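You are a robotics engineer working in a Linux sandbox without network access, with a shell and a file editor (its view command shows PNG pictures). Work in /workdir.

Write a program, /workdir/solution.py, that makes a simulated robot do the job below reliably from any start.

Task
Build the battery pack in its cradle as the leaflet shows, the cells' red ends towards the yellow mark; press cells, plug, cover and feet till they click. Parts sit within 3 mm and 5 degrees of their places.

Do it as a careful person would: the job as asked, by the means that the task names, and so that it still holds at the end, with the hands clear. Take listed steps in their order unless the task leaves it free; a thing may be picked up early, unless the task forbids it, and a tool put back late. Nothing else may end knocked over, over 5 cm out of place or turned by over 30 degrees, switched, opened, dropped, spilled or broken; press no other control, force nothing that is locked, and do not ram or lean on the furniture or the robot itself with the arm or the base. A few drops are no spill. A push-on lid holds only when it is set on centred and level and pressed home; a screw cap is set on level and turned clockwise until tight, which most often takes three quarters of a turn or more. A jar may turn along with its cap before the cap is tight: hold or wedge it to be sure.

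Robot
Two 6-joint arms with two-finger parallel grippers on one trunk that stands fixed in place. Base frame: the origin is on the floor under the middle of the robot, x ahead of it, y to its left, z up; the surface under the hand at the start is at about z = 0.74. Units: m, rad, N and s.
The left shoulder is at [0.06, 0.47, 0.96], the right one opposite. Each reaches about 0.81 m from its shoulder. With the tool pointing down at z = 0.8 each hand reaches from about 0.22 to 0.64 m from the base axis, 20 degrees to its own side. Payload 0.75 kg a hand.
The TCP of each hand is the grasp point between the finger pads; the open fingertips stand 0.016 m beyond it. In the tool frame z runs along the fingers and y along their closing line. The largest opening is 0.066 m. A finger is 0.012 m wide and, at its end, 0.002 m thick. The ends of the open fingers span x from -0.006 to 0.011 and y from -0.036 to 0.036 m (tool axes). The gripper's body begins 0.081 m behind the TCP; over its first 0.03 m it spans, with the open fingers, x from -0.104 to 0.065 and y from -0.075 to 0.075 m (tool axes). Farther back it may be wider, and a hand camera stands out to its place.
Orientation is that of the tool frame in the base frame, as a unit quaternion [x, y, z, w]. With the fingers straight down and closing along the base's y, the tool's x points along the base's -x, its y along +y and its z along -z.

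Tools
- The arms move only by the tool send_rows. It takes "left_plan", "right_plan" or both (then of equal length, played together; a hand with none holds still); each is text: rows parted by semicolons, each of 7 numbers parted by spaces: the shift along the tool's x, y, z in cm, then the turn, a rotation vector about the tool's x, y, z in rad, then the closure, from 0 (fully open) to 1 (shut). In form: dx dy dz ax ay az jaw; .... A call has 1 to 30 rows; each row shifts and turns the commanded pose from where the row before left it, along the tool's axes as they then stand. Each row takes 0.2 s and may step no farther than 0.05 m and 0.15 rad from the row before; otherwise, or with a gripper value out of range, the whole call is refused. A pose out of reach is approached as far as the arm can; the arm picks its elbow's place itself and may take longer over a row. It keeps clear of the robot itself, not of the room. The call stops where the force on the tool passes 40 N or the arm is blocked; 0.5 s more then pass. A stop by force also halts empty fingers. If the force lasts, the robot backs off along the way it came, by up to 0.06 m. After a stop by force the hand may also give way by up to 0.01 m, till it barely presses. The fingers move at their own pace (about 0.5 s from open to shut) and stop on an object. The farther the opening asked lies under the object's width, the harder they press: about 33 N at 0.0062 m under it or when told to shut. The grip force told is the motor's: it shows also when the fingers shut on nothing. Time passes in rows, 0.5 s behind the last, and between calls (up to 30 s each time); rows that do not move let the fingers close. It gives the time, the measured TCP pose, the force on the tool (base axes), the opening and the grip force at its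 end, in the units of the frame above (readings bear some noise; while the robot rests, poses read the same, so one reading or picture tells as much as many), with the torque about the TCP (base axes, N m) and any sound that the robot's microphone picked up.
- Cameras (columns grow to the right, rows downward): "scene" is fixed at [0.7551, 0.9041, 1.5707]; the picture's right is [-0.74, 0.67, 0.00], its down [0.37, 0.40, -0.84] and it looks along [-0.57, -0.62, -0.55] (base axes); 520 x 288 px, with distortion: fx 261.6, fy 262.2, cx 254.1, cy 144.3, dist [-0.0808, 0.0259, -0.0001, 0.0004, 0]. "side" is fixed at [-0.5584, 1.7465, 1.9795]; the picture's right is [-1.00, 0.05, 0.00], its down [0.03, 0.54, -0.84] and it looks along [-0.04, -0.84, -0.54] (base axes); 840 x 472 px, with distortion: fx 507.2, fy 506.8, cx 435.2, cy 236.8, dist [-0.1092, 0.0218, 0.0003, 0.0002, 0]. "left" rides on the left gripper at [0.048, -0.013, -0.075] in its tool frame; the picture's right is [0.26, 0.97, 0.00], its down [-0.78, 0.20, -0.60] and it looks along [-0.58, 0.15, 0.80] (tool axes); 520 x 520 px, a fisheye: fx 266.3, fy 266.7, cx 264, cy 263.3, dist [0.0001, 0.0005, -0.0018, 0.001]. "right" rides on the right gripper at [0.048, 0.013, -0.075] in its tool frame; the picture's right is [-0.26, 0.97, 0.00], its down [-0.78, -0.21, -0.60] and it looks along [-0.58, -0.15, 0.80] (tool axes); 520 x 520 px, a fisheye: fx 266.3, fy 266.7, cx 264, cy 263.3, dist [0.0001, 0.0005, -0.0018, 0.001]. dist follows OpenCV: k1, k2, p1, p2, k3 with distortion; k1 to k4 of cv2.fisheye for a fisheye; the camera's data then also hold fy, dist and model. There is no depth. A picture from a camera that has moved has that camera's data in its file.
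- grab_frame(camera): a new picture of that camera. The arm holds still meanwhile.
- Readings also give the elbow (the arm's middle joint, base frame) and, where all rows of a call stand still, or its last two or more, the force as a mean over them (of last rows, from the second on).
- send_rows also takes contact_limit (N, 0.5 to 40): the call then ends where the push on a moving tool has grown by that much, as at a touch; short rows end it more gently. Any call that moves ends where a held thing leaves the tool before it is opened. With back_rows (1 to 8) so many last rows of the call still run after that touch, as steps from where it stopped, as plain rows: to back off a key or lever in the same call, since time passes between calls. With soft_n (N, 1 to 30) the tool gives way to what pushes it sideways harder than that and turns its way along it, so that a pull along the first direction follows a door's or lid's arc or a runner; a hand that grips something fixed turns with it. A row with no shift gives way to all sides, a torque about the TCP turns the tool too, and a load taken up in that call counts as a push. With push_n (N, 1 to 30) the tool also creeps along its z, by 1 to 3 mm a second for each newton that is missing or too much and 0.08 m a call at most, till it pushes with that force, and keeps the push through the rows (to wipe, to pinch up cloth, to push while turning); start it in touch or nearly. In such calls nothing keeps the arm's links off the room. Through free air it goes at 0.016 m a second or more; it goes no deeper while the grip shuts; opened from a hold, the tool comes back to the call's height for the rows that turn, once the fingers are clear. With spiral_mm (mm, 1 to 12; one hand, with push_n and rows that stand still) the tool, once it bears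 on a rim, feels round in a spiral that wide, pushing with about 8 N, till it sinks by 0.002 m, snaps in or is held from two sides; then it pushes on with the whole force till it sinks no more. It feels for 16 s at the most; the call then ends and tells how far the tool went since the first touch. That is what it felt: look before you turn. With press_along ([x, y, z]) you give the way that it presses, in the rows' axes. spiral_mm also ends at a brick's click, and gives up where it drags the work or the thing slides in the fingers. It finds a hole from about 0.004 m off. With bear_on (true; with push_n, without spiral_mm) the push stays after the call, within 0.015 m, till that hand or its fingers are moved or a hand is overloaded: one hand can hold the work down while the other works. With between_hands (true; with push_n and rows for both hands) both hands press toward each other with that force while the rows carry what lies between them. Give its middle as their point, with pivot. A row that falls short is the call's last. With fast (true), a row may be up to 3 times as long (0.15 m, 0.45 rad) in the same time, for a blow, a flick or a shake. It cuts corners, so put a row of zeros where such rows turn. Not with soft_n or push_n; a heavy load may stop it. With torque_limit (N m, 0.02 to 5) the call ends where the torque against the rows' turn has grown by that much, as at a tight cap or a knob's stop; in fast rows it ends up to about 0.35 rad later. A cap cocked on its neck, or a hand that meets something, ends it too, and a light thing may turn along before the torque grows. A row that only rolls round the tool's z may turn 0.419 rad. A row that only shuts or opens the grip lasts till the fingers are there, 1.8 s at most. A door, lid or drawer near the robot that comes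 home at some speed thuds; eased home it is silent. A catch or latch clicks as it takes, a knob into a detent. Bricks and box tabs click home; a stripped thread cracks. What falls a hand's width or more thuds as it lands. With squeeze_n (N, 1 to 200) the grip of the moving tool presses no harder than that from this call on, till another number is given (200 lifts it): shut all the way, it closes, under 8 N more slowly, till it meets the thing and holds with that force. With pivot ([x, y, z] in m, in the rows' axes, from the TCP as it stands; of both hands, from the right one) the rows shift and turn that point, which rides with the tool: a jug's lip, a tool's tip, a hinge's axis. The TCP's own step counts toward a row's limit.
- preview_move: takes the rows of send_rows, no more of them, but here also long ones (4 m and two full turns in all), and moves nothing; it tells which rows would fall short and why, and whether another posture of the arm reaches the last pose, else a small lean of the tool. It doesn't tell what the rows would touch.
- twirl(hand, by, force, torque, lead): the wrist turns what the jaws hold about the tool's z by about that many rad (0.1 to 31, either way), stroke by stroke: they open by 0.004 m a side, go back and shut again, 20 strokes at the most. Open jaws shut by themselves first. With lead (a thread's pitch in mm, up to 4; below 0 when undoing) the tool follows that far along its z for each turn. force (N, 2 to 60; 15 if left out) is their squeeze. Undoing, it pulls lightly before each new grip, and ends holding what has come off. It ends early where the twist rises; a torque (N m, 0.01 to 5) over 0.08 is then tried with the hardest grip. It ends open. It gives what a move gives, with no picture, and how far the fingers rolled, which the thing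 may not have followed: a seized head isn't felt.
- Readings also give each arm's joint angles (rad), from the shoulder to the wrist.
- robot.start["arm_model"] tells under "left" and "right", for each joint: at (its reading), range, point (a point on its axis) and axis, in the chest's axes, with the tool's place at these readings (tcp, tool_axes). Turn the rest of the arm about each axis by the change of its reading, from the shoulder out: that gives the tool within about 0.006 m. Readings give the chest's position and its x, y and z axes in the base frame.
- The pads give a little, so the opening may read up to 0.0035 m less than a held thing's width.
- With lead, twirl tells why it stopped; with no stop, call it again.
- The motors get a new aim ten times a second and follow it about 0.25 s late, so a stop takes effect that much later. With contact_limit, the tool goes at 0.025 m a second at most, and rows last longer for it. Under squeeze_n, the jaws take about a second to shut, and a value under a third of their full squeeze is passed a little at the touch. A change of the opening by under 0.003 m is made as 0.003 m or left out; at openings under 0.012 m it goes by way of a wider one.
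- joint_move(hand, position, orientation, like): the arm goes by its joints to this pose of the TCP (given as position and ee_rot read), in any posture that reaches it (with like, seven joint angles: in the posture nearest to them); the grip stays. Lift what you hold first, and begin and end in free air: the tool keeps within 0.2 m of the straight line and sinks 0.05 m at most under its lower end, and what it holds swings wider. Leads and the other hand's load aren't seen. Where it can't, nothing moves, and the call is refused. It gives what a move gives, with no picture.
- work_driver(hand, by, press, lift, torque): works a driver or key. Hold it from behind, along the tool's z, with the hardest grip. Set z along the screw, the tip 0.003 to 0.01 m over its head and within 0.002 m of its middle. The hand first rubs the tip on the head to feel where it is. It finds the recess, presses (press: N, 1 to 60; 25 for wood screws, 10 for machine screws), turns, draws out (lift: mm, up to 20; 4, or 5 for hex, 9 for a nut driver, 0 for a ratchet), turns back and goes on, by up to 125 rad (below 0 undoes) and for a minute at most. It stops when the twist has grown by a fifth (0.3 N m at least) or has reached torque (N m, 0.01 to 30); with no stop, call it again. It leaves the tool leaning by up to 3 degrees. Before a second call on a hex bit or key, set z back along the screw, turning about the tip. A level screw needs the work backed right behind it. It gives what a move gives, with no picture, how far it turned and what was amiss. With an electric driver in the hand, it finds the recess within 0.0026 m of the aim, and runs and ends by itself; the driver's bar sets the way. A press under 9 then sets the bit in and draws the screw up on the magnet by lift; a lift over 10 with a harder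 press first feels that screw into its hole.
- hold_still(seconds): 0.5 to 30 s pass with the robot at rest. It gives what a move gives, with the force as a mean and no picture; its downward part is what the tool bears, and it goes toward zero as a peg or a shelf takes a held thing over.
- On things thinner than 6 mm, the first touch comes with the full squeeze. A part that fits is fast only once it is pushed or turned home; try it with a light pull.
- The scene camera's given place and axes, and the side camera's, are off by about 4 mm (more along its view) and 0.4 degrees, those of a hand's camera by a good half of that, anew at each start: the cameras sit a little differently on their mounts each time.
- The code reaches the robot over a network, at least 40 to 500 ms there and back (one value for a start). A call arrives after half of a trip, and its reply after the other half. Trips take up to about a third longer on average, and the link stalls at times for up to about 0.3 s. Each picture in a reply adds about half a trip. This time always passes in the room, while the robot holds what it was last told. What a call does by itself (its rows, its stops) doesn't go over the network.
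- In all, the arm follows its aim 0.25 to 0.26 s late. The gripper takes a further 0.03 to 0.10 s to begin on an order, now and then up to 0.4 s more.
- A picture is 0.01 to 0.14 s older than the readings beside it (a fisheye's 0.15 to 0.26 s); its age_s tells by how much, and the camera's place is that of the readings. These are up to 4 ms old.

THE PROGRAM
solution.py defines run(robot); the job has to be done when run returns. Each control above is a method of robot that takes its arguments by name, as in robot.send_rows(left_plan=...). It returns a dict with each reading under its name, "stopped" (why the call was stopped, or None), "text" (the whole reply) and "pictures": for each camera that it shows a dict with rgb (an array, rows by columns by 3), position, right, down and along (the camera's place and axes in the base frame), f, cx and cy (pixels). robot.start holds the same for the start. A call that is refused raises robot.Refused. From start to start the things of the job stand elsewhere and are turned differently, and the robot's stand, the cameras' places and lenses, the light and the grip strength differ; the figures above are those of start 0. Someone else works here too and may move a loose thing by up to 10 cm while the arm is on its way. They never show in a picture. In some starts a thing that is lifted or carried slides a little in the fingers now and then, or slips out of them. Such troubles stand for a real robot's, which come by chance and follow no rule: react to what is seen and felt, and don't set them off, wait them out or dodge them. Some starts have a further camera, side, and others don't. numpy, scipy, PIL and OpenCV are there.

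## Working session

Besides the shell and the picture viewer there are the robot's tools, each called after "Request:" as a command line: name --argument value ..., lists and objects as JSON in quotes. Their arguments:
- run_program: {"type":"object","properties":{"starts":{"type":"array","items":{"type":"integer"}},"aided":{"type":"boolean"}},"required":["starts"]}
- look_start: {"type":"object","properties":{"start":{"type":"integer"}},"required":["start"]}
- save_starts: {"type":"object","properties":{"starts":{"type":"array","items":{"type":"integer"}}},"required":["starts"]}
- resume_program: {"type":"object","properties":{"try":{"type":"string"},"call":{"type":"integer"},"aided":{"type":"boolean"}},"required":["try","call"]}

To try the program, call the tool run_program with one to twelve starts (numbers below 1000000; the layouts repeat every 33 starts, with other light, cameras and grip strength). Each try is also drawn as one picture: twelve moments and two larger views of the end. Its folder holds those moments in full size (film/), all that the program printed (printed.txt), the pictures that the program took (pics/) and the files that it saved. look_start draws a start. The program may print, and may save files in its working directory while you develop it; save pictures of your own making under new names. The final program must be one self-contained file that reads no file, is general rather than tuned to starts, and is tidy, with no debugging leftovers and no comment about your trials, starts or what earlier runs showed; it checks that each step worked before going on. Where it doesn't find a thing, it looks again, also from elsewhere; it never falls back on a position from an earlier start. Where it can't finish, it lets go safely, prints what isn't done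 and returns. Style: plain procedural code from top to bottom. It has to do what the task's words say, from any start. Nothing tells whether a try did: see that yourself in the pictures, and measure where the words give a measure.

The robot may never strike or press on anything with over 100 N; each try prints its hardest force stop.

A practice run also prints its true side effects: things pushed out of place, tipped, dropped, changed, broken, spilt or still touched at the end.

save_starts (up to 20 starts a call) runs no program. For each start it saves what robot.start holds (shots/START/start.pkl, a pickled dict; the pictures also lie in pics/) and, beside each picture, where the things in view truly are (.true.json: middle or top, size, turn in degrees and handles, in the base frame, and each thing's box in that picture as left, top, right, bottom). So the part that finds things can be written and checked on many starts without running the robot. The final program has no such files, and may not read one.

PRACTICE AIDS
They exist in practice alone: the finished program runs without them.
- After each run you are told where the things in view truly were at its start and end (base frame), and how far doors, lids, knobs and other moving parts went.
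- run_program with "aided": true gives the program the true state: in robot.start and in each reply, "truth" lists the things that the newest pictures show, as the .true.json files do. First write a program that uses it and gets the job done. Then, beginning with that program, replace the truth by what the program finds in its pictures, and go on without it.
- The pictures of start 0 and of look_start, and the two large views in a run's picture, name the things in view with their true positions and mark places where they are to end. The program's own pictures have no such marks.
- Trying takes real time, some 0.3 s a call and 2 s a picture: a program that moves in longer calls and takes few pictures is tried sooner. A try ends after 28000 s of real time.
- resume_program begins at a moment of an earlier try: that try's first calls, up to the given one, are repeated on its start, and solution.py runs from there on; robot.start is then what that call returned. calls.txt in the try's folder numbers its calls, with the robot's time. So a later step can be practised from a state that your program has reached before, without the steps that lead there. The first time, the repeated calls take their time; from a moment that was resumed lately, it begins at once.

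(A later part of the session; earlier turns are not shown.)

Request:
run_program --starts '[167,168,169,170,171,178,182,186,187,190,191,192]'

```text
start 167: the program ran to its end; ended at 807 s after 498 calls; force stops 0; side effects: none; picture: runs/039_start167/film.png
truly, at the start (base frame, m): battery shell middle [0.458, 0.277, 0.747], turned -162.0 degrees; protection board middle [0.363, 0.043, 0.753], turned -88.0 degrees; battery cell middle [0.3, 0.252, 0.749], turned -107.0 degrees; battery cell middle [0.305, 0.046, 0.753], turned -161.0 degrees; battery cell middle [0.28, -0.267, 0.749], turned -81.0 degrees; battery cell middle [0.432, 0.08, 0.753], turned -168.0 degrees; battery cell middle [0.486, -0.014, 0.755], turned 106.0 degrees; battery cell middle [0.548, 0.069, 0.753], turned 138.0 degrees; plug block middle [0.48, -0.328, 0.748], turned 129.0 degrees; battery cover middle [0.43, -0.2, 0.75], turned 10.0 degrees; rubber foot middle [0.362, -0.282, 0.746], turned -141.0 degrees; rubber foot middle [0.577, -0.238, 0.746], turned 159.0 degrees; cell holder middle [0.324, 0.041, 0.745], turned -88.0 degrees; laptop drive middle [0.492, 0.425, 0.795], turned -125.0 degrees; dusty fan middle [0.447, -0.42, 0.746], turned -78.0 degrees; drive holder middle [0.492, 0.425, 0.753], turned -125.0 degrees
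truly, at the end (base frame, m): battery shell middle [0.492, 0.05, 0.753], turned -90.0 degrees; protection board middle [0.492, 0.06, 0.758], turned -90.0 degrees; battery cell middle [0.477, 0.129, 0.759], turned -90.0 degrees; battery cell middle [0.477, 0.059, 0.759], turned -90.0 degrees; battery cell middle [0.477, -0.011, 0.758], turned -90.0 degrees; battery cell middle [0.506, 0.129, 0.758], turned -90.0 degrees; battery cell middle [0.506, -0.011, 0.758], turned -90.0 degrees; battery cell middle [0.506, 0.059, 0.758], turned -90.0 degrees; plug block middle [0.492, -0.06, 0.759], turned -90.0 degrees; battery cover middle [0.492, 0.059, 0.763], turned -90.0 degrees; rubber foot middle [0.492, -0.019, 0.777], turned 90.0 degrees; rubber foot middle [0.491, 0.137, 0.777], turned -90.0 degrees; dusty fan middle [0.447, -0.42, 0.746], turned -78.0 degrees; laptop drive middle [0.492, 0.425, 0.795], turned -125.0 degrees; thumb nut middle [0.49, -0.548, 0.781], turned -90.0 degrees; drive holder middle [0.492, 0.425, 0.753], turned -125.0 degrees
S1116112 S1116112 sh+ slip S1116112 ce- ce+ ce+ ce+ ce+ ce+ ce+ bo+ pl+ co+ fo+ fo+ S1116112 clicks 10 cpu 79

start 168: the program ran to its end; ended at 978 s after 563 calls; force stops 0; side effects: none; picture: runs/039_start168/film.png
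truly, at the start (base frame, m): battery shell middle [0.492, 0.145, 0.747], turned 15.0 degrees; protection board middle [0.409, -0.113, 0.753], turned -93.0 degrees; battery cell middle [0.435, -0.135, 0.749], turned -116.0 degrees; battery cell middle [0.552, 0.064, 0.749], turned -180.0 degrees; battery cell middle [0.614, -0.102, 0.749], turned -101.0 degrees; battery cell middle [0.376, 0.048, 0.749], turned 0.0 degrees; battery cell middle [0.494, -0.071, 0.754], turned 21.0 degrees; battery cell middle [0.35, -0.013, 0.753], turned -22.0 degrees; plug block middle [0.541, -0.405, 0.748], turned 50.0 degrees; battery cover middle [0.455, -0.297, 0.75], turned 0.0 degrees; rubber foot middle [0.674, -0.38, 0.746], turned -89.0 degrees; rubber foot middle [0.363, -0.434, 0.746], turned -162.0 degrees; cell holder middle [0.37, -0.111, 0.745], turned -93.0 degrees; laptop drive middle [0.542, 0.275, 0.795], turned -125.0 degrees; drive holder middle [0.542, 0.275, 0.753], turned -125.0 degrees; dusty fan middle [0.497, -0.57, 0.746], turned -78.0 degrees
truly, at the end (base frame, m): battery shell middle [0.543, -0.101, 0.753], turned -90.0 degrees; protection board middle [0.543, -0.092, 0.758], turned 90.0 degrees; battery cell middle [0.528, -0.022, 0.758], turned -91.0 degrees; battery cell middle [0.528, -0.162, 0.759], turned -89.0 degrees; battery cell middle [0.557, -0.022, 0.758], turned -90.0 degrees; battery cell middle [0.528, -0.092, 0.758], turned -90.0 degrees; battery cell middle [0.557, -0.092, 0.758], turned -89.0 degrees; battery cell middle [0.557, -0.162, 0.758], turned -90.0 degrees; plug block middle [0.543, -0.211, 0.759], turned -90.0 degrees; battery cover middle [0.543, -0.092, 0.763], turned 90.0 degrees; rubber foot middle [0.543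, -0.014, 0.777], turned -89.0 degrees; rubber foot middle [0.543, -0.17, 0.777], turned 90.0 degrees; green network lead middle [0.516, 0.415, 0.743]; dusty fan middle [0.497, -0.57, 0.746], turned -78.0 degrees; laptop drive middle [0.542, 0.275, 0.795], turned -125.0 degrees; drive holder middle [0.542, 0.275, 0.753], turned -125.0 degrees
S1116112 S1116112 sh+ ce+ ce+ slip S1116112 ce- ce+ ce+ tips+ ce+ ce+ bo+ pl+ slip S1116112 co- anchor spiral co+ fo+ fo+ S1116112 clicks 10 cpu 86

start 169: the program ran to its end; ended at 931 s after 529 calls; force stops 1, the hardest at 40 N; side effects: none; picture: runs/039_start169/film.png
truly, at the start (base frame, m): battery shell middle [0.443, 0.293, 0.747], turned -8.0 degrees; protection board middle [0.367, 0.046, 0.753], turned -91.0 degrees; battery cell middle [0.484, 0.117, 0.755], turned 53.0 degrees; battery cell middle [0.415, 0.176, 0.749], turned 114.0 degrees; battery cell middle [0.459, 0.008, 0.755], turned 61.0 degrees; battery cell middle [0.298, 0.049, 0.753], turned -151.0 degrees; battery cell middle [0.382, -0.304, 0.749], turned -86.0 degrees; battery cell middle [0.588, -0.002, 0.749], turned 81.0 degrees; plug block middle [0.469, -0.253, 0.748], turned 61.0 degrees; battery cover middle [0.398, -0.158, 0.75], turned -2.0 degrees; rubber foot middle [0.578, -0.147, 0.746], turned -71.0 degrees; rubber foot middle [0.598, -0.106, 0.746], turned 21.0 degrees; cell holder middle [0.328, 0.047, 0.745], turned -91.0 degrees; dusty fan middle [0.447, -0.42, 0.746], turned -78.0 degrees
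truly, at the end (base frame, m): battery shell middle [0.491, 0.051, 0.753], turned -90.0 degrees; protection board middle [0.491, 0.06, 0.758], turned 90.0 degrees; battery cell middle [0.506, 0.13, 0.759], turned -91.0 degrees; battery cell middle [0.477, 0.13, 0.758], turned -90.0 degrees; battery cell middle [0.506, 0.06, 0.758], turned -90.0 degrees; battery cell middle [0.506, -0.01, 0.758], turned -90.0 degrees; battery cell middle [0.477, -0.01, 0.758], turned -89.0 degrees; plug block middle [0.491, -0.06, 0.759], turned -90.0 degrees; battery cover middle [0.491, 0.06, 0.763], turned 90.0 degrees; rubber foot middle [0.491, -0.018, 0.777], turned -89.0 degrees; rubber foot middle [0.492, 0.138, 0.777], turned -90.0 degrees; laptop drive middle [0.492, 0.425, 0.795], turned -125.0 degrees; dusty fan middle [0.447, -0.42, 0.746], turned -78.0 degrees; thumb nut middle [0.49, -0.548, 0.781], turned -90.0 degrees; drive holder middle [0.492, 0.425, 0.753], turned -125.0 degrees; green network lead middle [0.466, 0.565, 0.743]
S1116112 S1116112 sh+ ce+ ce+ ce+ ce+ ce+ ce+ bo+ anchor spiral pl+ anchor spiral anchor spiral anchor spiral S1116112 co+ fo+ fo+ S1116112 clicks 10 cpu 76

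start 170: the program ran to its end; ended at 861 s after 466 calls; force stops 0; side effects: none; picture: runs/039_start170/film.png
truly, at the start (base frame, m): battery shell middle [0.392, 0.139, 0.747], turned -11.0 degrees; protection board middle [0.381, -0.068, 0.753], turned -86.0 degrees; battery cell middle [0.504, -0.154, 0.755], turned -64.0 degrees; battery cell middle [0.304, 0.027, 0.755], turned 43.0 degrees; battery cell middle [0.43, -0.183, 0.749], turned 98.0 degrees; battery cell middle [0.327, -0.171, 0.753], turned 98.0 degrees; battery cell middle [0.551, -0.034, 0.753], turned 148.0 degrees; battery cell middle [0.579, -0.115, 0.749], turned 132.0 degrees; plug block middle [0.457, -0.488, 0.748], turned -62.0 degrees; battery cover middle [0.433, -0.329, 0.75], turned 7.0 degrees; rubber foot middle [0.577, -0.184, 0.746], turned 1.0 degrees; rubber foot middle [0.376, -0.251, 0.746], turned 17.0 degrees; cell holder middle [0.342, -0.071, 0.745], turned -86.0 degrees; laptop drive middle [0.492, 0.275, 0.795], turned -125.0 degrees; drive holder middle [0.492, 0.275, 0.753], turned -125.0 degrees; dusty fan middle [0.447, -0.57, 0.746], turned -78.0 degrees
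truly, at the end (base frame, m): battery shell middle [0.492, -0.1, 0.753], turned -90.0 degrees; protection board middle [0.492, -0.092, 0.758], turned 90.0 degrees; battery cell middle [0.477, -0.091, 0.758], turned -90.0 degrees; battery cell middle [0.477, -0.161, 0.759], turned -89.0 degrees; battery cell middle [0.506, -0.021, 0.758], turned -90.0 degrees; battery cell middle [0.506, -0.091, 0.759], turned -89.0 degrees; battery cell middle [0.506, -0.161, 0.758], turned -89.0 degrees; battery cell middle [0.477, -0.021, 0.758], turned -90.0 degrees; plug block middle [0.492, -0.211, 0.759], turned -90.0 degrees; battery cover middle [0.492, -0.091, 0.763], turned -90.0 degrees; rubber foot middle [0.492, -0.013, 0.777], turned 90.0 degrees; rubber foot middle [0.492, -0.169, 0.777], turned -90.0 degrees; green network lead middle [0.466, 0.415, 0.743]; dusty fan middle [0.447, -0.57, 0.746], turned -78.0 degrees; laptop drive middle [0.492, 0.275, 0.795], turned -125.0 degrees; drive holder middle [0.492, 0.275, 0.753], turned -125.0 degrees
S1116112 S1116112 sh+ ce+ ce+ ce+ ce+ ce+ ce+ bo+ pl+ anchor spiral co+ fo+ fo+ S1116112 clicks 10 cpu 76

start 171: the program ran to its end; ended at 973 s after 552 calls; force stops 0; side effects: none; picture: runs/039_start171/film.png
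truly, at the start (base frame, m): battery shell middle [0.48, 0.218, 0.747], turned 2.0 degrees; protection board middle [0.367, -0.029, 0.753], turned -96.0 degrees; battery cell middle [0.404, 0.288, 0.749], turned -21.0 degrees; battery cell middle [0.423, 0.116, 0.749], turned 130.0 degrees; battery cell middle [0.505, 0.035, 0.755], turned 54.0 degrees; battery cell middle [0.585, -0.04, 0.749], turned -14.0 degrees; battery cell middle [0.304, -0.029, 0.754], turned 136.0 degrees; battery cell middle [0.359, 0.138, 0.749], turned -52.0 degrees; plug block middle [0.365, -0.282, 0.748], turned 87.0 degrees; battery cover middle [0.555, -0.201, 0.75], turned -2.0 degrees; rubber foot middle [0.464, -0.396, 0.746], turned 139.0 degrees; rubber foot middle [0.343, -0.209, 0.746], turned -51.0 degrees; cell holder middle [0.329, -0.025, 0.745], turned -96.0 degrees; dusty fan middle [0.447, -0.47, 0.746], turned -78.0 degrees; laptop drive middle [0.492, 0.375, 0.795], turned -125.0 degrees
truly, at the end (base frame, m): battery shell middle [0.492, 0.0, 0.753], turned -90.0 degrees; protection board middle [0.492, 0.01, 0.758], turned -90.0 degrees; battery cell middle [0.477, 0.009, 0.758], turned -90.0 degrees; battery cell middle [0.506, 0.079, 0.758], turned -90.0 degrees; battery cell middle [0.506, 0.009, 0.759], turned -90.0 degrees; battery cell middle [0.477, -0.061, 0.759], turned -91.0 degrees; battery cell middle [0.506, -0.061, 0.759], turned -90.0 degrees; battery cell middle [0.477, 0.079, 0.758], turned -91.0 degrees; plug block middle [0.492, -0.11, 0.759], turned -90.0 degrees; battery cover middle [0.492, 0.009, 0.763], turned 90.0 degrees; rubber foot middle [0.492, 0.087, 0.777], turned -90.0 degrees; rubber foot middle [0.491, -0.069, 0.777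], turned 90.0 degrees; dusty fan middle [0.447, -0.47, 0.746], turned -78.0 degrees; laptop drive middle [0.492, 0.375, 0.795], turned -125.0 degrees; green network lead middle [0.466, 0.515, 0.743]; drive holder middle [0.492, 0.375, 0.753], turned -125.0 degrees
S1116112 S1116112 S1116112 sh+ ce+ S1116112 ce+ ce+ ce+ ce+ ce+ bo+ tips+ pl+ co+ S1116112 fo+ fo+ S1116112 clicks 10 cpu 97

start 178: the program ran to its end; ended at 1056 s after 518 calls; force stops 0; side effects: none; picture: runs/039_start178/film.png
truly, at the start (base frame, m): battery shell middle [0.511, 0.192, 0.747], turned -169.0 degrees; protection board middle [0.427, -0.054, 0.753], turned -88.0 degrees; battery cell middle [0.63, 0.035, 0.749], turned -118.0 degrees; battery cell middle [0.449, 0.101, 0.749], turned 173.0 degrees; battery cell middle [0.497, -0.135, 0.754], turned -157.0 degrees; battery cell middle [0.562, -0.136, 0.755], turned 87.0 degrees; battery cell middle [0.422, -0.342, 0.749], turned -100.0 degrees; battery cell middle [0.561, -0.04, 0.755], turned -139.0 degrees; plug block middle [0.342, -0.431, 0.748], turned -101.0 degrees; battery cover middle [0.57, -0.287, 0.75], turned 9.0 degrees; rubber foot middle [0.546, -0.362, 0.746], turned 102.0 degrees; cell holder middle [0.388, -0.055, 0.745], turned -88.0 degrees; dusty fan middle [0.497, -0.52, 0.746], turned -78.0 degrees; laptop drive middle [0.542, 0.325, 0.795], turned -125.0 degrees; drive holder middle [0.542, 0.325, 0.753], turned -125.0 degrees; thumb nut middle [0.54, -0.648, 0.781], turned -90.0 degrees
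truly, at the end (base frame, m): battery shell middle [0.542, -0.05, 0.753], turned -90.0 degrees; protection board middle [0.427, -0.054, 0.753], turned -88.0 degrees; battery cell middle [0.671, 0.013, 0.749], turned -115.0 degrees; battery cell middle [0.556, 0.029, 0.758], turned -90.0 degrees; battery cell middle [0.556, -0.111, 0.759], turned -90.0 degrees; battery cell middle [0.556, -0.041, 0.759], turned -90.0 degrees; battery cell middle [0.528, -0.111, 0.758], turned -89.0 degrees; battery cell middle [0.527, -0.041, 0.759], turned -90.0 degrees; plug block middle [0.342, -0.431, 0.748], turned -101.0 degrees; battery cover middle [0.57, -0.287, 0.75], turned 9.0 degrees; rubber foot middle [0.614, -0.198, 0.746], turned 173.0 degrees; rubber foot middle [0.546, -0.362, 0.746], turned 102.0 degrees; laptop drive middle [0.542, 0.325, 0.795], turned -125.0 degrees; drive holder middle [0.542, 0.325, 0.753], turned -125.0 degrees; green plug middle [0.592, 0.419, 0.746], turned -90.0 degrees; cell holder middle [0.388, -0.055, 0.745], turned -88.0 degrees
Traceback (most recent call last):
  File "solution.py", line 2223, in run
    try: _run(robot)
         ~~~~^^^^^^^
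  File "solution.py", line 2078, in run
    undone = build_pack()
  File "solution.py", line 2067, in build_pack
    if not install(kind, seats):
           ~~~~~~~^^^^^^^^^^^^^
  File "solution.py", line 2050, in install
    look_around()
    ~~~~~~~~~~~^^
  File "solution.py", line 1607, in look_around
    survey(overview())
    ~~~~~~^^^^^^^^^^^^
  File "solution.py", line 2210, in survey
    if CUR['surveys'] > LIMIT[1]: raise Exception('too many surveys')
                                  ^^^^^^^^^^^^^^^^^^^^^^^^^^^^^^^^^^^
Exception: too many surveys
S1116112 slip S1116112 slip S1116112 S1116112 sh+ ce+ ce+ ce+ ce+ ce+ S1116112 S1116112 S1116112 S1116112 S1116112 slip S1116112 S1116112 S1116112 S1116112 S1116112 S1116112 S1116112 S1116112 clicks 5 cpu 234

start 182: the program ran to its end; ended at 778 s after 486 calls; force stops 0; side effects: none; picture: runs/039_start182/film.png
truly, at the start (base frame, m): battery shell middle [0.424, 0.266, 0.747], turned 23.0 degrees; protection board middle [0.378, 0.011, 0.753], turned -79.0 degrees; battery cell middle [0.487, -0.04, 0.755], turned 149.0 degrees; battery cell middle [0.323, -0.022, 0.753], turned -177.0 degrees; battery cell middle [0.398, -0.173, 0.749], turned -178.0 degrees; battery cell middle [0.583, 0.138, 0.749], turned 124.0 degrees; battery cell middle [0.408, 0.101, 0.749], turned 80.0 degrees; battery cell middle [0.559, -0.142, 0.749], turned 7.0 degrees; plug block middle [0.325, -0.162, 0.748], turned -180.0 degrees; battery cover middle [0.605, -0.261, 0.75], turned -36.0 degrees; rubber foot middle [0.334, -0.307, 0.746], turned -146.0 degrees; rubber foot middle [0.545, 0.026, 0.746], turned 108.0 degrees; cell holder middle [0.34, 0.003, 0.745], turned -79.0 degrees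; laptop drive middle [0.492, 0.425, 0.795], turned -125.0 degrees; drive holder middle [0.492, 0.425, 0.753], turned -125.0 degrees; leaflet middle [0.734, 0.096, 0.873], turned -89.0 degrees
truly, at the end (base frame, m): battery shell middle [0.492, 0.051, 0.753], turned -90.0 degrees; battery cell middle [0.478, -0.011, 0.759], turned -89.0 degrees; battery cell middle [0.506, 0.13, 0.758], turned -90.0 degrees; battery cell middle [0.507, -0.01, 0.759], turned -90.0 degrees; battery cell middle [0.477, 0.129, 0.758], turned -90.0 degrees; battery cell middle [0.507, 0.06, 0.758], turned -90.0 degrees; battery cell middle [0.477, 0.059, 0.758], turned -90.0 degrees; plug block middle [0.492, -0.06, 0.759], turned -89.0 degrees; battery cover middle [0.492, 0.06, 0.763], turned 90.0 degrees; rubber foot middle [0.493, -0.018, 0.777], turned 90.0 degrees; rubber foot middle [0.491, 0.138, 0.777], turned 90.0 degrees; laptop drive middle [0.492, 0.425, 0.795], turned -125.0 degrees; dusty fan middle [0.447, -0.42, 0.746], turned -78.0 degrees; thumb nut middle [0.49, -0.548, 0.781], turned -90.0 degrees; drive holder middle [0.492, 0.425, 0.753], turned -125.0 degrees; clamp bar middle [0.49, -0.578, 0.777], turned -90.0 degrees
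S1116112 S1116112 sh+ ce+ ce+ ce+ ce+ S1116112 ce+ ce+ bo+ tips+ pl+ co+ fo+ fo+ S1116112 clicks 10 cpu 77

start 186: the program ran to its end; ended at 1025 s after 552 calls; force stops 0; side effects: none; picture: runs/039_start186/film.png
truly, at the start (base frame, m): battery shell middle [0.451, 0.163, 0.747], turned 16.0 degrees; protection board middle [0.392, -0.05, 0.753], turned -90.0 degrees; battery cell middle [0.287, 0.058, 0.749], turned -90.0 degrees; battery cell middle [0.555, -0.001, 0.752], turned 34.0 degrees; battery cell middle [0.345, -0.03, 0.753], turned -180.0 degrees; battery cell middle [0.465, -0.069, 0.755], turned -164.0 degrees; battery cell middle [0.566, -0.161, 0.749], turned 6.0 degrees; battery cell middle [0.618, -0.386, 0.749], turned -29.0 degrees; plug block middle [0.557, -0.095, 0.748], turned 25.0 degrees; battery cover middle [0.419, -0.256, 0.75], turned -167.0 degrees; rubber foot middle [0.445, -0.397, 0.746], turned 66.0 degrees; rubber foot middle [0.311, -0.418, 0.746], turned 177.0 degrees; cell holder middle [0.353, -0.05, 0.745], turned -90.0 degrees; laptop drive middle [0.492, 0.325, 0.795], turned -125.0 degrees; drive holder middle [0.492, 0.325, 0.753], turned -125.0 degrees; dusty fan middle [0.447, -0.52, 0.746], turned -78.0 degrees
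truly, at the end (base frame, m): battery shell middle [0.493, -0.049, 0.753], turned -90.0 degrees; protection board middle [0.493, -0.04, 0.758], turned -90.0 degrees; battery cell middle [0.507, 0.03, 0.759], turned -90.0 degrees; battery cell middle [0.478, -0.11, 0.758], turned -90.0 degrees; battery cell middle [0.507, -0.11, 0.759], turned -90.0 degrees; battery cell middle [0.507, -0.04, 0.758], turned -90.0 degrees; plug block middle [0.493, -0.16, 0.759], turned -89.0 degrees; battery cover middle [0.493, -0.04, 0.763], turned 90.0 degrees; rubber foot middle [0.493, -0.118, 0.777], turned -90.0 degrees; rubber foot middle [0.493, 0.038, 0.777], turned 90.0 degrees; dusty fan middle [0.447, -0.52, 0.746], turned -78.0 degrees; green network lead middle [0.465, 0.465, 0.743]; laptop drive middle [0.492, 0.325, 0.795], turned -125.0 degrees; drive holder middle [0.492, 0.325, 0.753], turned -125.0 degrees; green plug middle [0.542, 0.419, 0.746], turned -90.0 degrees; green plug middle [0.542, 0.511, 0.746], turned -90.0 degrees
S1116112 S1116112 sh+ ce+ ce+ S1116112 ce+ ce+ ce+ ce+ bo+ anchor spiral anchor spiral S1116112 pl+ anchor spiral co+ S1116112 fo+ fo+ S1116112 clicks 10 cpu 92

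start 187: the program ran to its end; ended at 954 s after 592 calls; force stops 0; side effects: none; picture: runs/039_start187/film.png
truly, at the start (base frame, m): battery shell middle [0.425, 0.235, 0.747], turned -16.0 degrees; protection board middle [0.373, -0.013, 0.753], turned -81.0 degrees; battery cell middle [0.464, 0.039, 0.755], turned 119.0 degrees; battery cell middle [0.522, 0.168, 0.749], turned 0.0 degrees; battery cell middle [0.41, -0.013, 0.749], turned 47.0 degrees; battery cell middle [0.604, -0.006, 0.749], turned -66.0 degrees; battery cell middle [0.326, -0.061, 0.753], turned -68.0 degrees; battery cell middle [0.342, -0.14, 0.753], turned 47.0 degrees; plug block middle [0.553, -0.081, 0.748], turned -53.0 degrees; battery cover middle [0.564, -0.257, 0.75], turned -90.0 degrees; rubber foot middle [0.396, -0.318, 0.746], turned 129.0 degrees; rubber foot middle [0.629, -0.312, 0.746], turned -177.0 degrees; cell holder middle [0.334, -0.019, 0.745], turned -81.0 degrees; dusty fan middle [0.447, -0.47, 0.746], turned -78.0 degrees; leaflet middle [0.752, 0.027, 0.873], turned -91.0 degrees
truly, at the end (base frame, m): battery shell middle [0.492, 0.0, 0.753], turned -90.0 degrees; protection board middle [0.492, 0.01, 0.758], turned -90.0 degrees; battery cell middle [0.506, 0.079, 0.759], turned -90.0 degrees; battery cell middle [0.506, 0.009, 0.758], turned -90.0 degrees; battery cell middle [0.477, 0.079, 0.758], turned -90.0 degrees; battery cell middle [0.507, -0.061, 0.758], turned -90.0 degrees; battery cell middle [0.477, 0.009, 0.759], turned -90.0 degrees; battery cell middle [0.477, -0.061, 0.758], turned -90.0 degrees; plug block middle [0.492, -0.11, 0.759], turned -90.0 degrees; battery cover middle [0.492,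 0.009, 0.763], turned -90.0 degrees; rubber foot middle [0.492, -0.069, 0.777], turned -90.0 degrees; rubber foot middle [0.492, 0.087, 0.777], turned 90.0 degrees; dusty fan middle [0.447, -0.47, 0.746], turned -78.0 degrees; laptop drive middle [0.492, 0.375, 0.795], turned -125.0 degrees; green network lead middle [0.466, 0.515, 0.743]; drive holder middle [0.492, 0.375, 0.753], turned -125.0 degrees
S1116112 S1116112 sh+ S1116112 ce+ ce+ ce+ ce+ slip S1116112 ce+ ce+ bo+ pl+ slip S1116112 co- co+ fo+ S1116112 fo+ S1116112 clicks 10 cpu 99

start 190: the program ran to its end; ended at 966 s after 515 calls; force stops 0; side effects: none; picture: runs/039_start190/film.png
truly, at the start (base frame, m): battery shell middle [0.402, 0.175, 0.747], turned 173.0 degrees; protection board middle [0.381, -0.082, 0.753], turned -91.0 degrees; battery cell middle [0.461, -0.12, 0.755], turned 52.0 degrees; battery cell middle [0.249, 0.035, 0.749], turned -66.0 degrees; battery cell middle [0.424, 0.073, 0.752], turned 8.0 degrees; battery cell middle [0.438, 0.024, 0.753], turned -5.0 degrees; battery cell middle [0.579, -0.229, 0.749], turned -72.0 degrees; battery cell middle [0.562, -0.084, 0.749], turned -115.0 degrees; plug block middle [0.583, -0.395, 0.748], turned 57.0 degrees; battery cover middle [0.411, -0.272, 0.75], turned -2.0 degrees; rubber foot middle [0.365, -0.373, 0.746], turned -8.0 degrees; rubber foot middle [0.546, 0.05, 0.746], turned 99.0 degrees; cell holder middle [0.342, -0.081, 0.745], turned -91.0 degrees; laptop drive middle [0.492, 0.325, 0.795], turned -125.0 degrees; drive holder middle [0.492, 0.325, 0.753], turned -125.0 degrees; dusty fan middle [0.447, -0.52, 0.746], turned -78.0 degrees
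truly, at the end (base frame, m): battery shell middle [0.492, -0.05, 0.753], turned -90.0 degrees; battery cell middle [0.506, -0.041, 0.759], turned -90.0 degrees; battery cell middle [0.477, -0.041, 0.758], turned -90.0 degrees; battery cell middle [0.507, 0.029, 0.758], turned -90.0 degrees; battery cell middle [0.506, -0.111, 0.758], turned -90.0 degrees; battery cell middle [0.477, -0.111, 0.758], turned -90.0 degrees; battery cell middle [0.478, 0.029, 0.758], turned -90.0 degrees; plug block middle [0.492, -0.161, 0.759], turned -90.0 degrees; battery cover middle [0.492, -0.041, 0.763], turned -90.0 degrees; rubber foot middle [0.492, -0.119, 0.777], turned 90.0 degrees; rubber foot middle [0.492, 0.037, 0.777], turned 90.0 degrees; dusty fan middle [0.447, -0.52, 0.746], turned -78.0 degrees; green network lead middle [0.465, 0.465, 0.743]; laptop drive middle [0.492, 0.325, 0.795], turned -125.0 degrees; drive holder middle [0.492, 0.325, 0.753], turned -125.0 degrees; green plug middle [0.542, 0.419, 0.746], turned -90.0 degrees
S1116112 S1116112 sh+ ce+ ce+ ce+ ce+ ce+ ce+ bo+ anchor spiral pl+ co+ fo+ anchor spiral fo+ S1116112 clicks 10 cpu 78

start 191: the program ran to its end; ended at 859 s after 451 calls; force stops 0; side effects: none; picture: runs/039_start191/film.png
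truly, at the start (base frame, m): battery shell middle [0.557, 0.259, 0.747], turned 101.0 degrees; protection board middle [0.392, 0.1, 0.753], turned -90.0 degrees; battery cell middle [0.315, 0.346, 0.749], turned 79.0 degrees; battery cell middle [0.423, 0.342, 0.749], turned -74.0 degrees; battery cell middle [0.341, -0.138, 0.749], turned -65.0 degrees; battery cell middle [0.35, 0.216, 0.753], turned 74.0 degrees; battery cell middle [0.509, -0.247, 0.749], turned 94.0 degrees; battery cell middle [0.279, 0.043, 0.749], turned -89.0 degrees; plug block middle [0.335, -0.229, 0.748], turned 93.0 degrees; battery cover middle [0.503, -0.078, 0.75], turned 180.0 degrees; rubber foot middle [0.438, 0.111, 0.746], turned -33.0 degrees; cell holder middle [0.353, 0.1, 0.745], turned -90.0 degrees; laptop drive middle [0.492, 0.475, 0.795], turned -125.0 degrees; drive holder middle [0.492, 0.475, 0.753], turned -125.0 degrees; leaflet middle [0.746, 0.166, 0.873], turned -96.0 degrees; green plug middle [0.542, 0.569, 0.746], turned -90.0 degrees
truly, at the end (base frame, m): battery shell middle [0.492, 0.1, 0.753], turned -90.0 degrees; protection board middle [0.492, 0.108, 0.758], turned 90.0 degrees; battery cell middle [0.507, 0.039, 0.758], turned -89.0 degrees; battery cell middle [0.478, 0.109, 0.758], turned -91.0 degrees; battery cell middle [0.478, 0.179, 0.758], turned -90.0 degrees; battery cell middle [0.507, 0.179, 0.758], turned -91.0 degrees; battery cell middle [0.507, 0.109, 0.758], turned -90.0 degrees; plug block middle [0.492, -0.011, 0.759], turned -90.0 degrees; battery cover middle [0.492, 0.109, 0.763], turned -90.0 degrees; rubber foot middle [0.492, 0.031, 0.777], turned -89.0 degrees; rubber foot middle [0.492, 0.187, 0.777], turned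 90.0 degrees; laptop drive middle [0.492, 0.475, 0.795], turned -125.0 degrees; thumb nut middle [0.49, -0.498, 0.781], turned -90.0 degrees; dusty fan middle [0.447, -0.37, 0.746], turned -78.0 degrees; clamp bar middle [0.49, -0.528, 0.777], turned -90.0 degrees; thumb nut middle [0.49, -0.558, 0.781], turned -90.0 degrees
S1116112 S1116112 sh+ ce+ ce+ ce+ ce+ ce+ ce+ bo+ anchor spiral anchor spiral S1116112 pl+ anchor tips+ co+ fo+ tips+ fo+ S1116112 clicks 10 cpu 65

start 192: the program ran to its end; ended at 1078 s after 634 calls; force stops 0; side effects: none; picture: runs/039_start192/film.png
truly, at the start (base frame, m): battery shell middle [0.45, 0.314, 0.747], turned 155.0 degrees; protection board middle [0.442, 0.1, 0.753], turned -90.0 degrees; battery cell middle [0.512, 0.154, 0.755], turned -172.0 degrees; battery cell middle [0.388, -0.095, 0.749], turned -36.0 degrees; battery cell middle [0.507, 0.045, 0.755], turned -76.0 degrees; battery cell middle [0.305, 0.077, 0.749], turned -28.0 degrees; battery cell middle [0.626, 0.068, 0.749], turned -125.0 degrees; battery cell middle [0.49, -0.141, 0.749], turned -130.0 degrees; plug block middle [0.357, -0.126, 0.748], turned -105.0 degrees; battery cover middle [0.601, -0.15, 0.75], turned -109.0 degrees; rubber foot middle [0.486, -0.266, 0.746], turned -153.0 degrees; rubber foot middle [0.402, -0.205, 0.746], turned 31.0 degrees; cell holder middle [0.403, 0.1, 0.745], turned -90.0 degrees; dusty fan middle [0.497, -0.37, 0.746], turned -78.0 degrees
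truly, at the end (base frame, m): battery shell middle [0.542, 0.1, 0.753], turned -90.0 degrees; protection board middle [0.542, 0.109, 0.758], turned -90.0 degrees; battery cell middle [0.528, 0.179, 0.758], turned -91.0 degrees; battery cell middle [0.557, 0.039, 0.758], turned -90.0 degrees; battery cell middle [0.556, 0.179, 0.758], turned -90.0 degrees; battery cell middle [0.528, 0.109, 0.758], turned -91.0 degrees; battery cell middle [0.557, 0.109, 0.758], turned -90.0 degrees; battery cell middle [0.528, 0.039, 0.758], turned -91.0 degrees; plug block middle [0.543, -0.011, 0.759], turned -90.0 degrees; battery cover middle [0.542, 0.109, 0.763], turned 90.0 degrees; rubber foot middle [0.542, 0.187, 0.777], turned 91.0 degrees; rubber foot middle [0.543, 0.031, 0.777], turned 91.0 degrees; dusty fan middle [0.497, -0.37, 0.746], turned -78.0 degrees; laptop drive middle [0.542, 0.475, 0.795], turned -125.0 degrees; thumb nut middle [0.54, -0.498, 0.781], turned -90.0 degrees; clamp bar middle [0.54, -0.528, 0.777], turned -90.0 degrees
S1116112 S1116112 sh+ ce+ ce+ ce+ ce+ ce+ ce+ bo+ anchor spiral pl+ slip S1116112 slip S1116112 co- anchor spiral co+ fo+ fo+ S1116112 clicks 10 cpu 99
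```

```bash
cd /workdir; grep -n "SURVEY\|PLAN\|TAKE\|STOP\|PUT" runs/039_start178/notes.txt | cut -c1-190 | head -70
```

```text
1:[80|11] SURVEY 1116112
2:[80|11] PLAN cell right spot cost 1.9 lean 12 6 from [ 494.4 -137.1  755.1] to [ 375. -255.  749.]
9:[108|14] TAKE True [ 5.9 -0.1 -3.7 -2.9 -0.1 -3.2]
13:[125|16] PLAN cell right spot cost 1.9 lean 12 0 from [ 559.6 -139.9  754.9] to [ 630. -420.  749.]
20:[142|19] TAKE True [-5.8  0.4 -4.4  2.9  0.5 -3. ]
24:[163|21] PLAN cell right spot cost 3.6 lean 18 18 from [561.  -44.  755.9] to [ 465. -225.  749.]
31:[186|24] TAKE True [16.3 -0.3 -4.   8.4 -0.2 -0.1]
35:[200|26] PLAN cell none
36:[200|26] PLAN cell none
37:[200|26] PLAN cell none
38:[200|26] PLAN cell none
39:[200|26] PLAN cell none
40:[200|26] PLAN cell none
41:[200|26] PLAN cell none
42:[200|26] PLAN cell none
43:[200|26] PLAN cell none
44:[200|26] PLAN shell left spot cost 9.5 lean 18 18 from [519.4 189.8 742.2] to [420. 165. 740.]
50:[238|28]   STOP stopped in row 5 (left hand): the held thing left the tool; the commanded pose is now the measured one
52:[266|36] SURVEY 1116112
53:[283|36] TAKE False 
54:[283|36] PLAN shell left spot cost 10.2 lean 12 11 from [518.6 190.4 742. ] to [420. 165. 740.]
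61:[300|39] TAKE True [24.2 -0.5  3.  33.  -0.5  2.5]
62:[304|39]   STOP stopped in row 7 (left hand): the held thing left the tool; the commanded pose is now the measured one
64:[329|47] SURVEY 1116112
65:[343|47] PLAN shell left spot cost 9.0 lean 6 6 from [483.3 179.5 741.6] to [420. 165. 740.]
72:[362|50] TAKE True [-4.9 -0.5  2.4  3.9 -0.6  2.8]
76:[376|52] PLAN shell right seat0 cost 6.7 lean 30 29 from [423.3 164.7 741.4] to [541.2 -44.8 745.6]
83:[404|55] TAKE True [71.8  0.2  6.1 80.   0.2  2.9]
94:[456|65] SURVEY 1116112
95:[470|65] PUT shell True
96:[470|65] PLAN cell right seat1 cost 0.5 lean 11 18 from [ 630.9 -419.5  747.5] to [555.7 -44.9 758.3]
103:[487|68] TAKE True [ 1.7  0.2 -4.  10.5  0.3 -4.4]
116:[516|71] PUT cell True
117:[516|71] PLAN cell right seat1 cost 0.2 lean 5 9 from [ 376.  -257.1  749.7] to [ 554.6 -115.2  758.3]
124:[533|74] TAKE True [-2.5  0.1 -4.5  6.3  0.2 -4. ]
137:[552|77] PUT cell True
138:[552|77] PLAN cell left seat0 cost 0.8 lean 16 24 from [449.3  99.6 750.4] to [555.7  24.2 758.3]
145:[572|80] TAKE True [-0.8  0.4 -2.9 -9.6  0.4 -3.3]
158:[593|83] PUT cell True
159:[593|83] PLAN cell right seat2 cost 0.6 lean 0 0 from [ 418.8 -345.2  749. ] to [ 525.6 -114.8  758.3]
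166:[614|86] TAKE True [ 0.3  0.3 -3.7  9.   0.3 -2.3]
179:[635|89] PUT cell True
180:[635|89] PLAN cell right seat1 cost 1.3 lean 12 13 from [ 464.  -224.7  748.8] to [526.2 -45.1 758.3]
187:[649|92] TAKE True [10.9 -0.2 -4.3  2.6 -0.2 -1.1]
200:[668|95] PUT cell True
201:[668|95] PLAN cell none
202:[690|103] SURVEY 1116112
203:[701|103] PLAN cell none
204:[717|111] SURVEY 1116112
205:[727|111] PLAN cell none
206:[743|119] SURVEY 1116112
207:[753|119] PLAN cell none
208:[769|127] SURVEY 1116112
209:[780|127] PLAN cell none
210:[796|135] SURVEY 1116112
211:[810|135] PLAN cell left spot cost 22.5 lean 44 6 from [627.8  31.8 748.8] to [465. 165. 749.]
218:[839|137]   STOP stopped in row 3 (left hand): the held thing left the tool; the commanded pose is now the measured one
220:[866|145] SURVEY 1116112
221:[876|145] TAKE False 
222:[876|145] PLAN cell none
223:[892|153] SURVEY 1116112
224:[903|153] PLAN cell none
225:[919|161] SURVEY 1116112
226:[931|161] PLAN cell none
227:[946|169] SURVEY 1116112
228:[957|169] PLAN cell none
229:[972|177] SURVEY 1116112
230:[985|177] PLAN cell none
231:[1001|185] SURVEY 1116112
232:[1012|185] PLAN cell none
```

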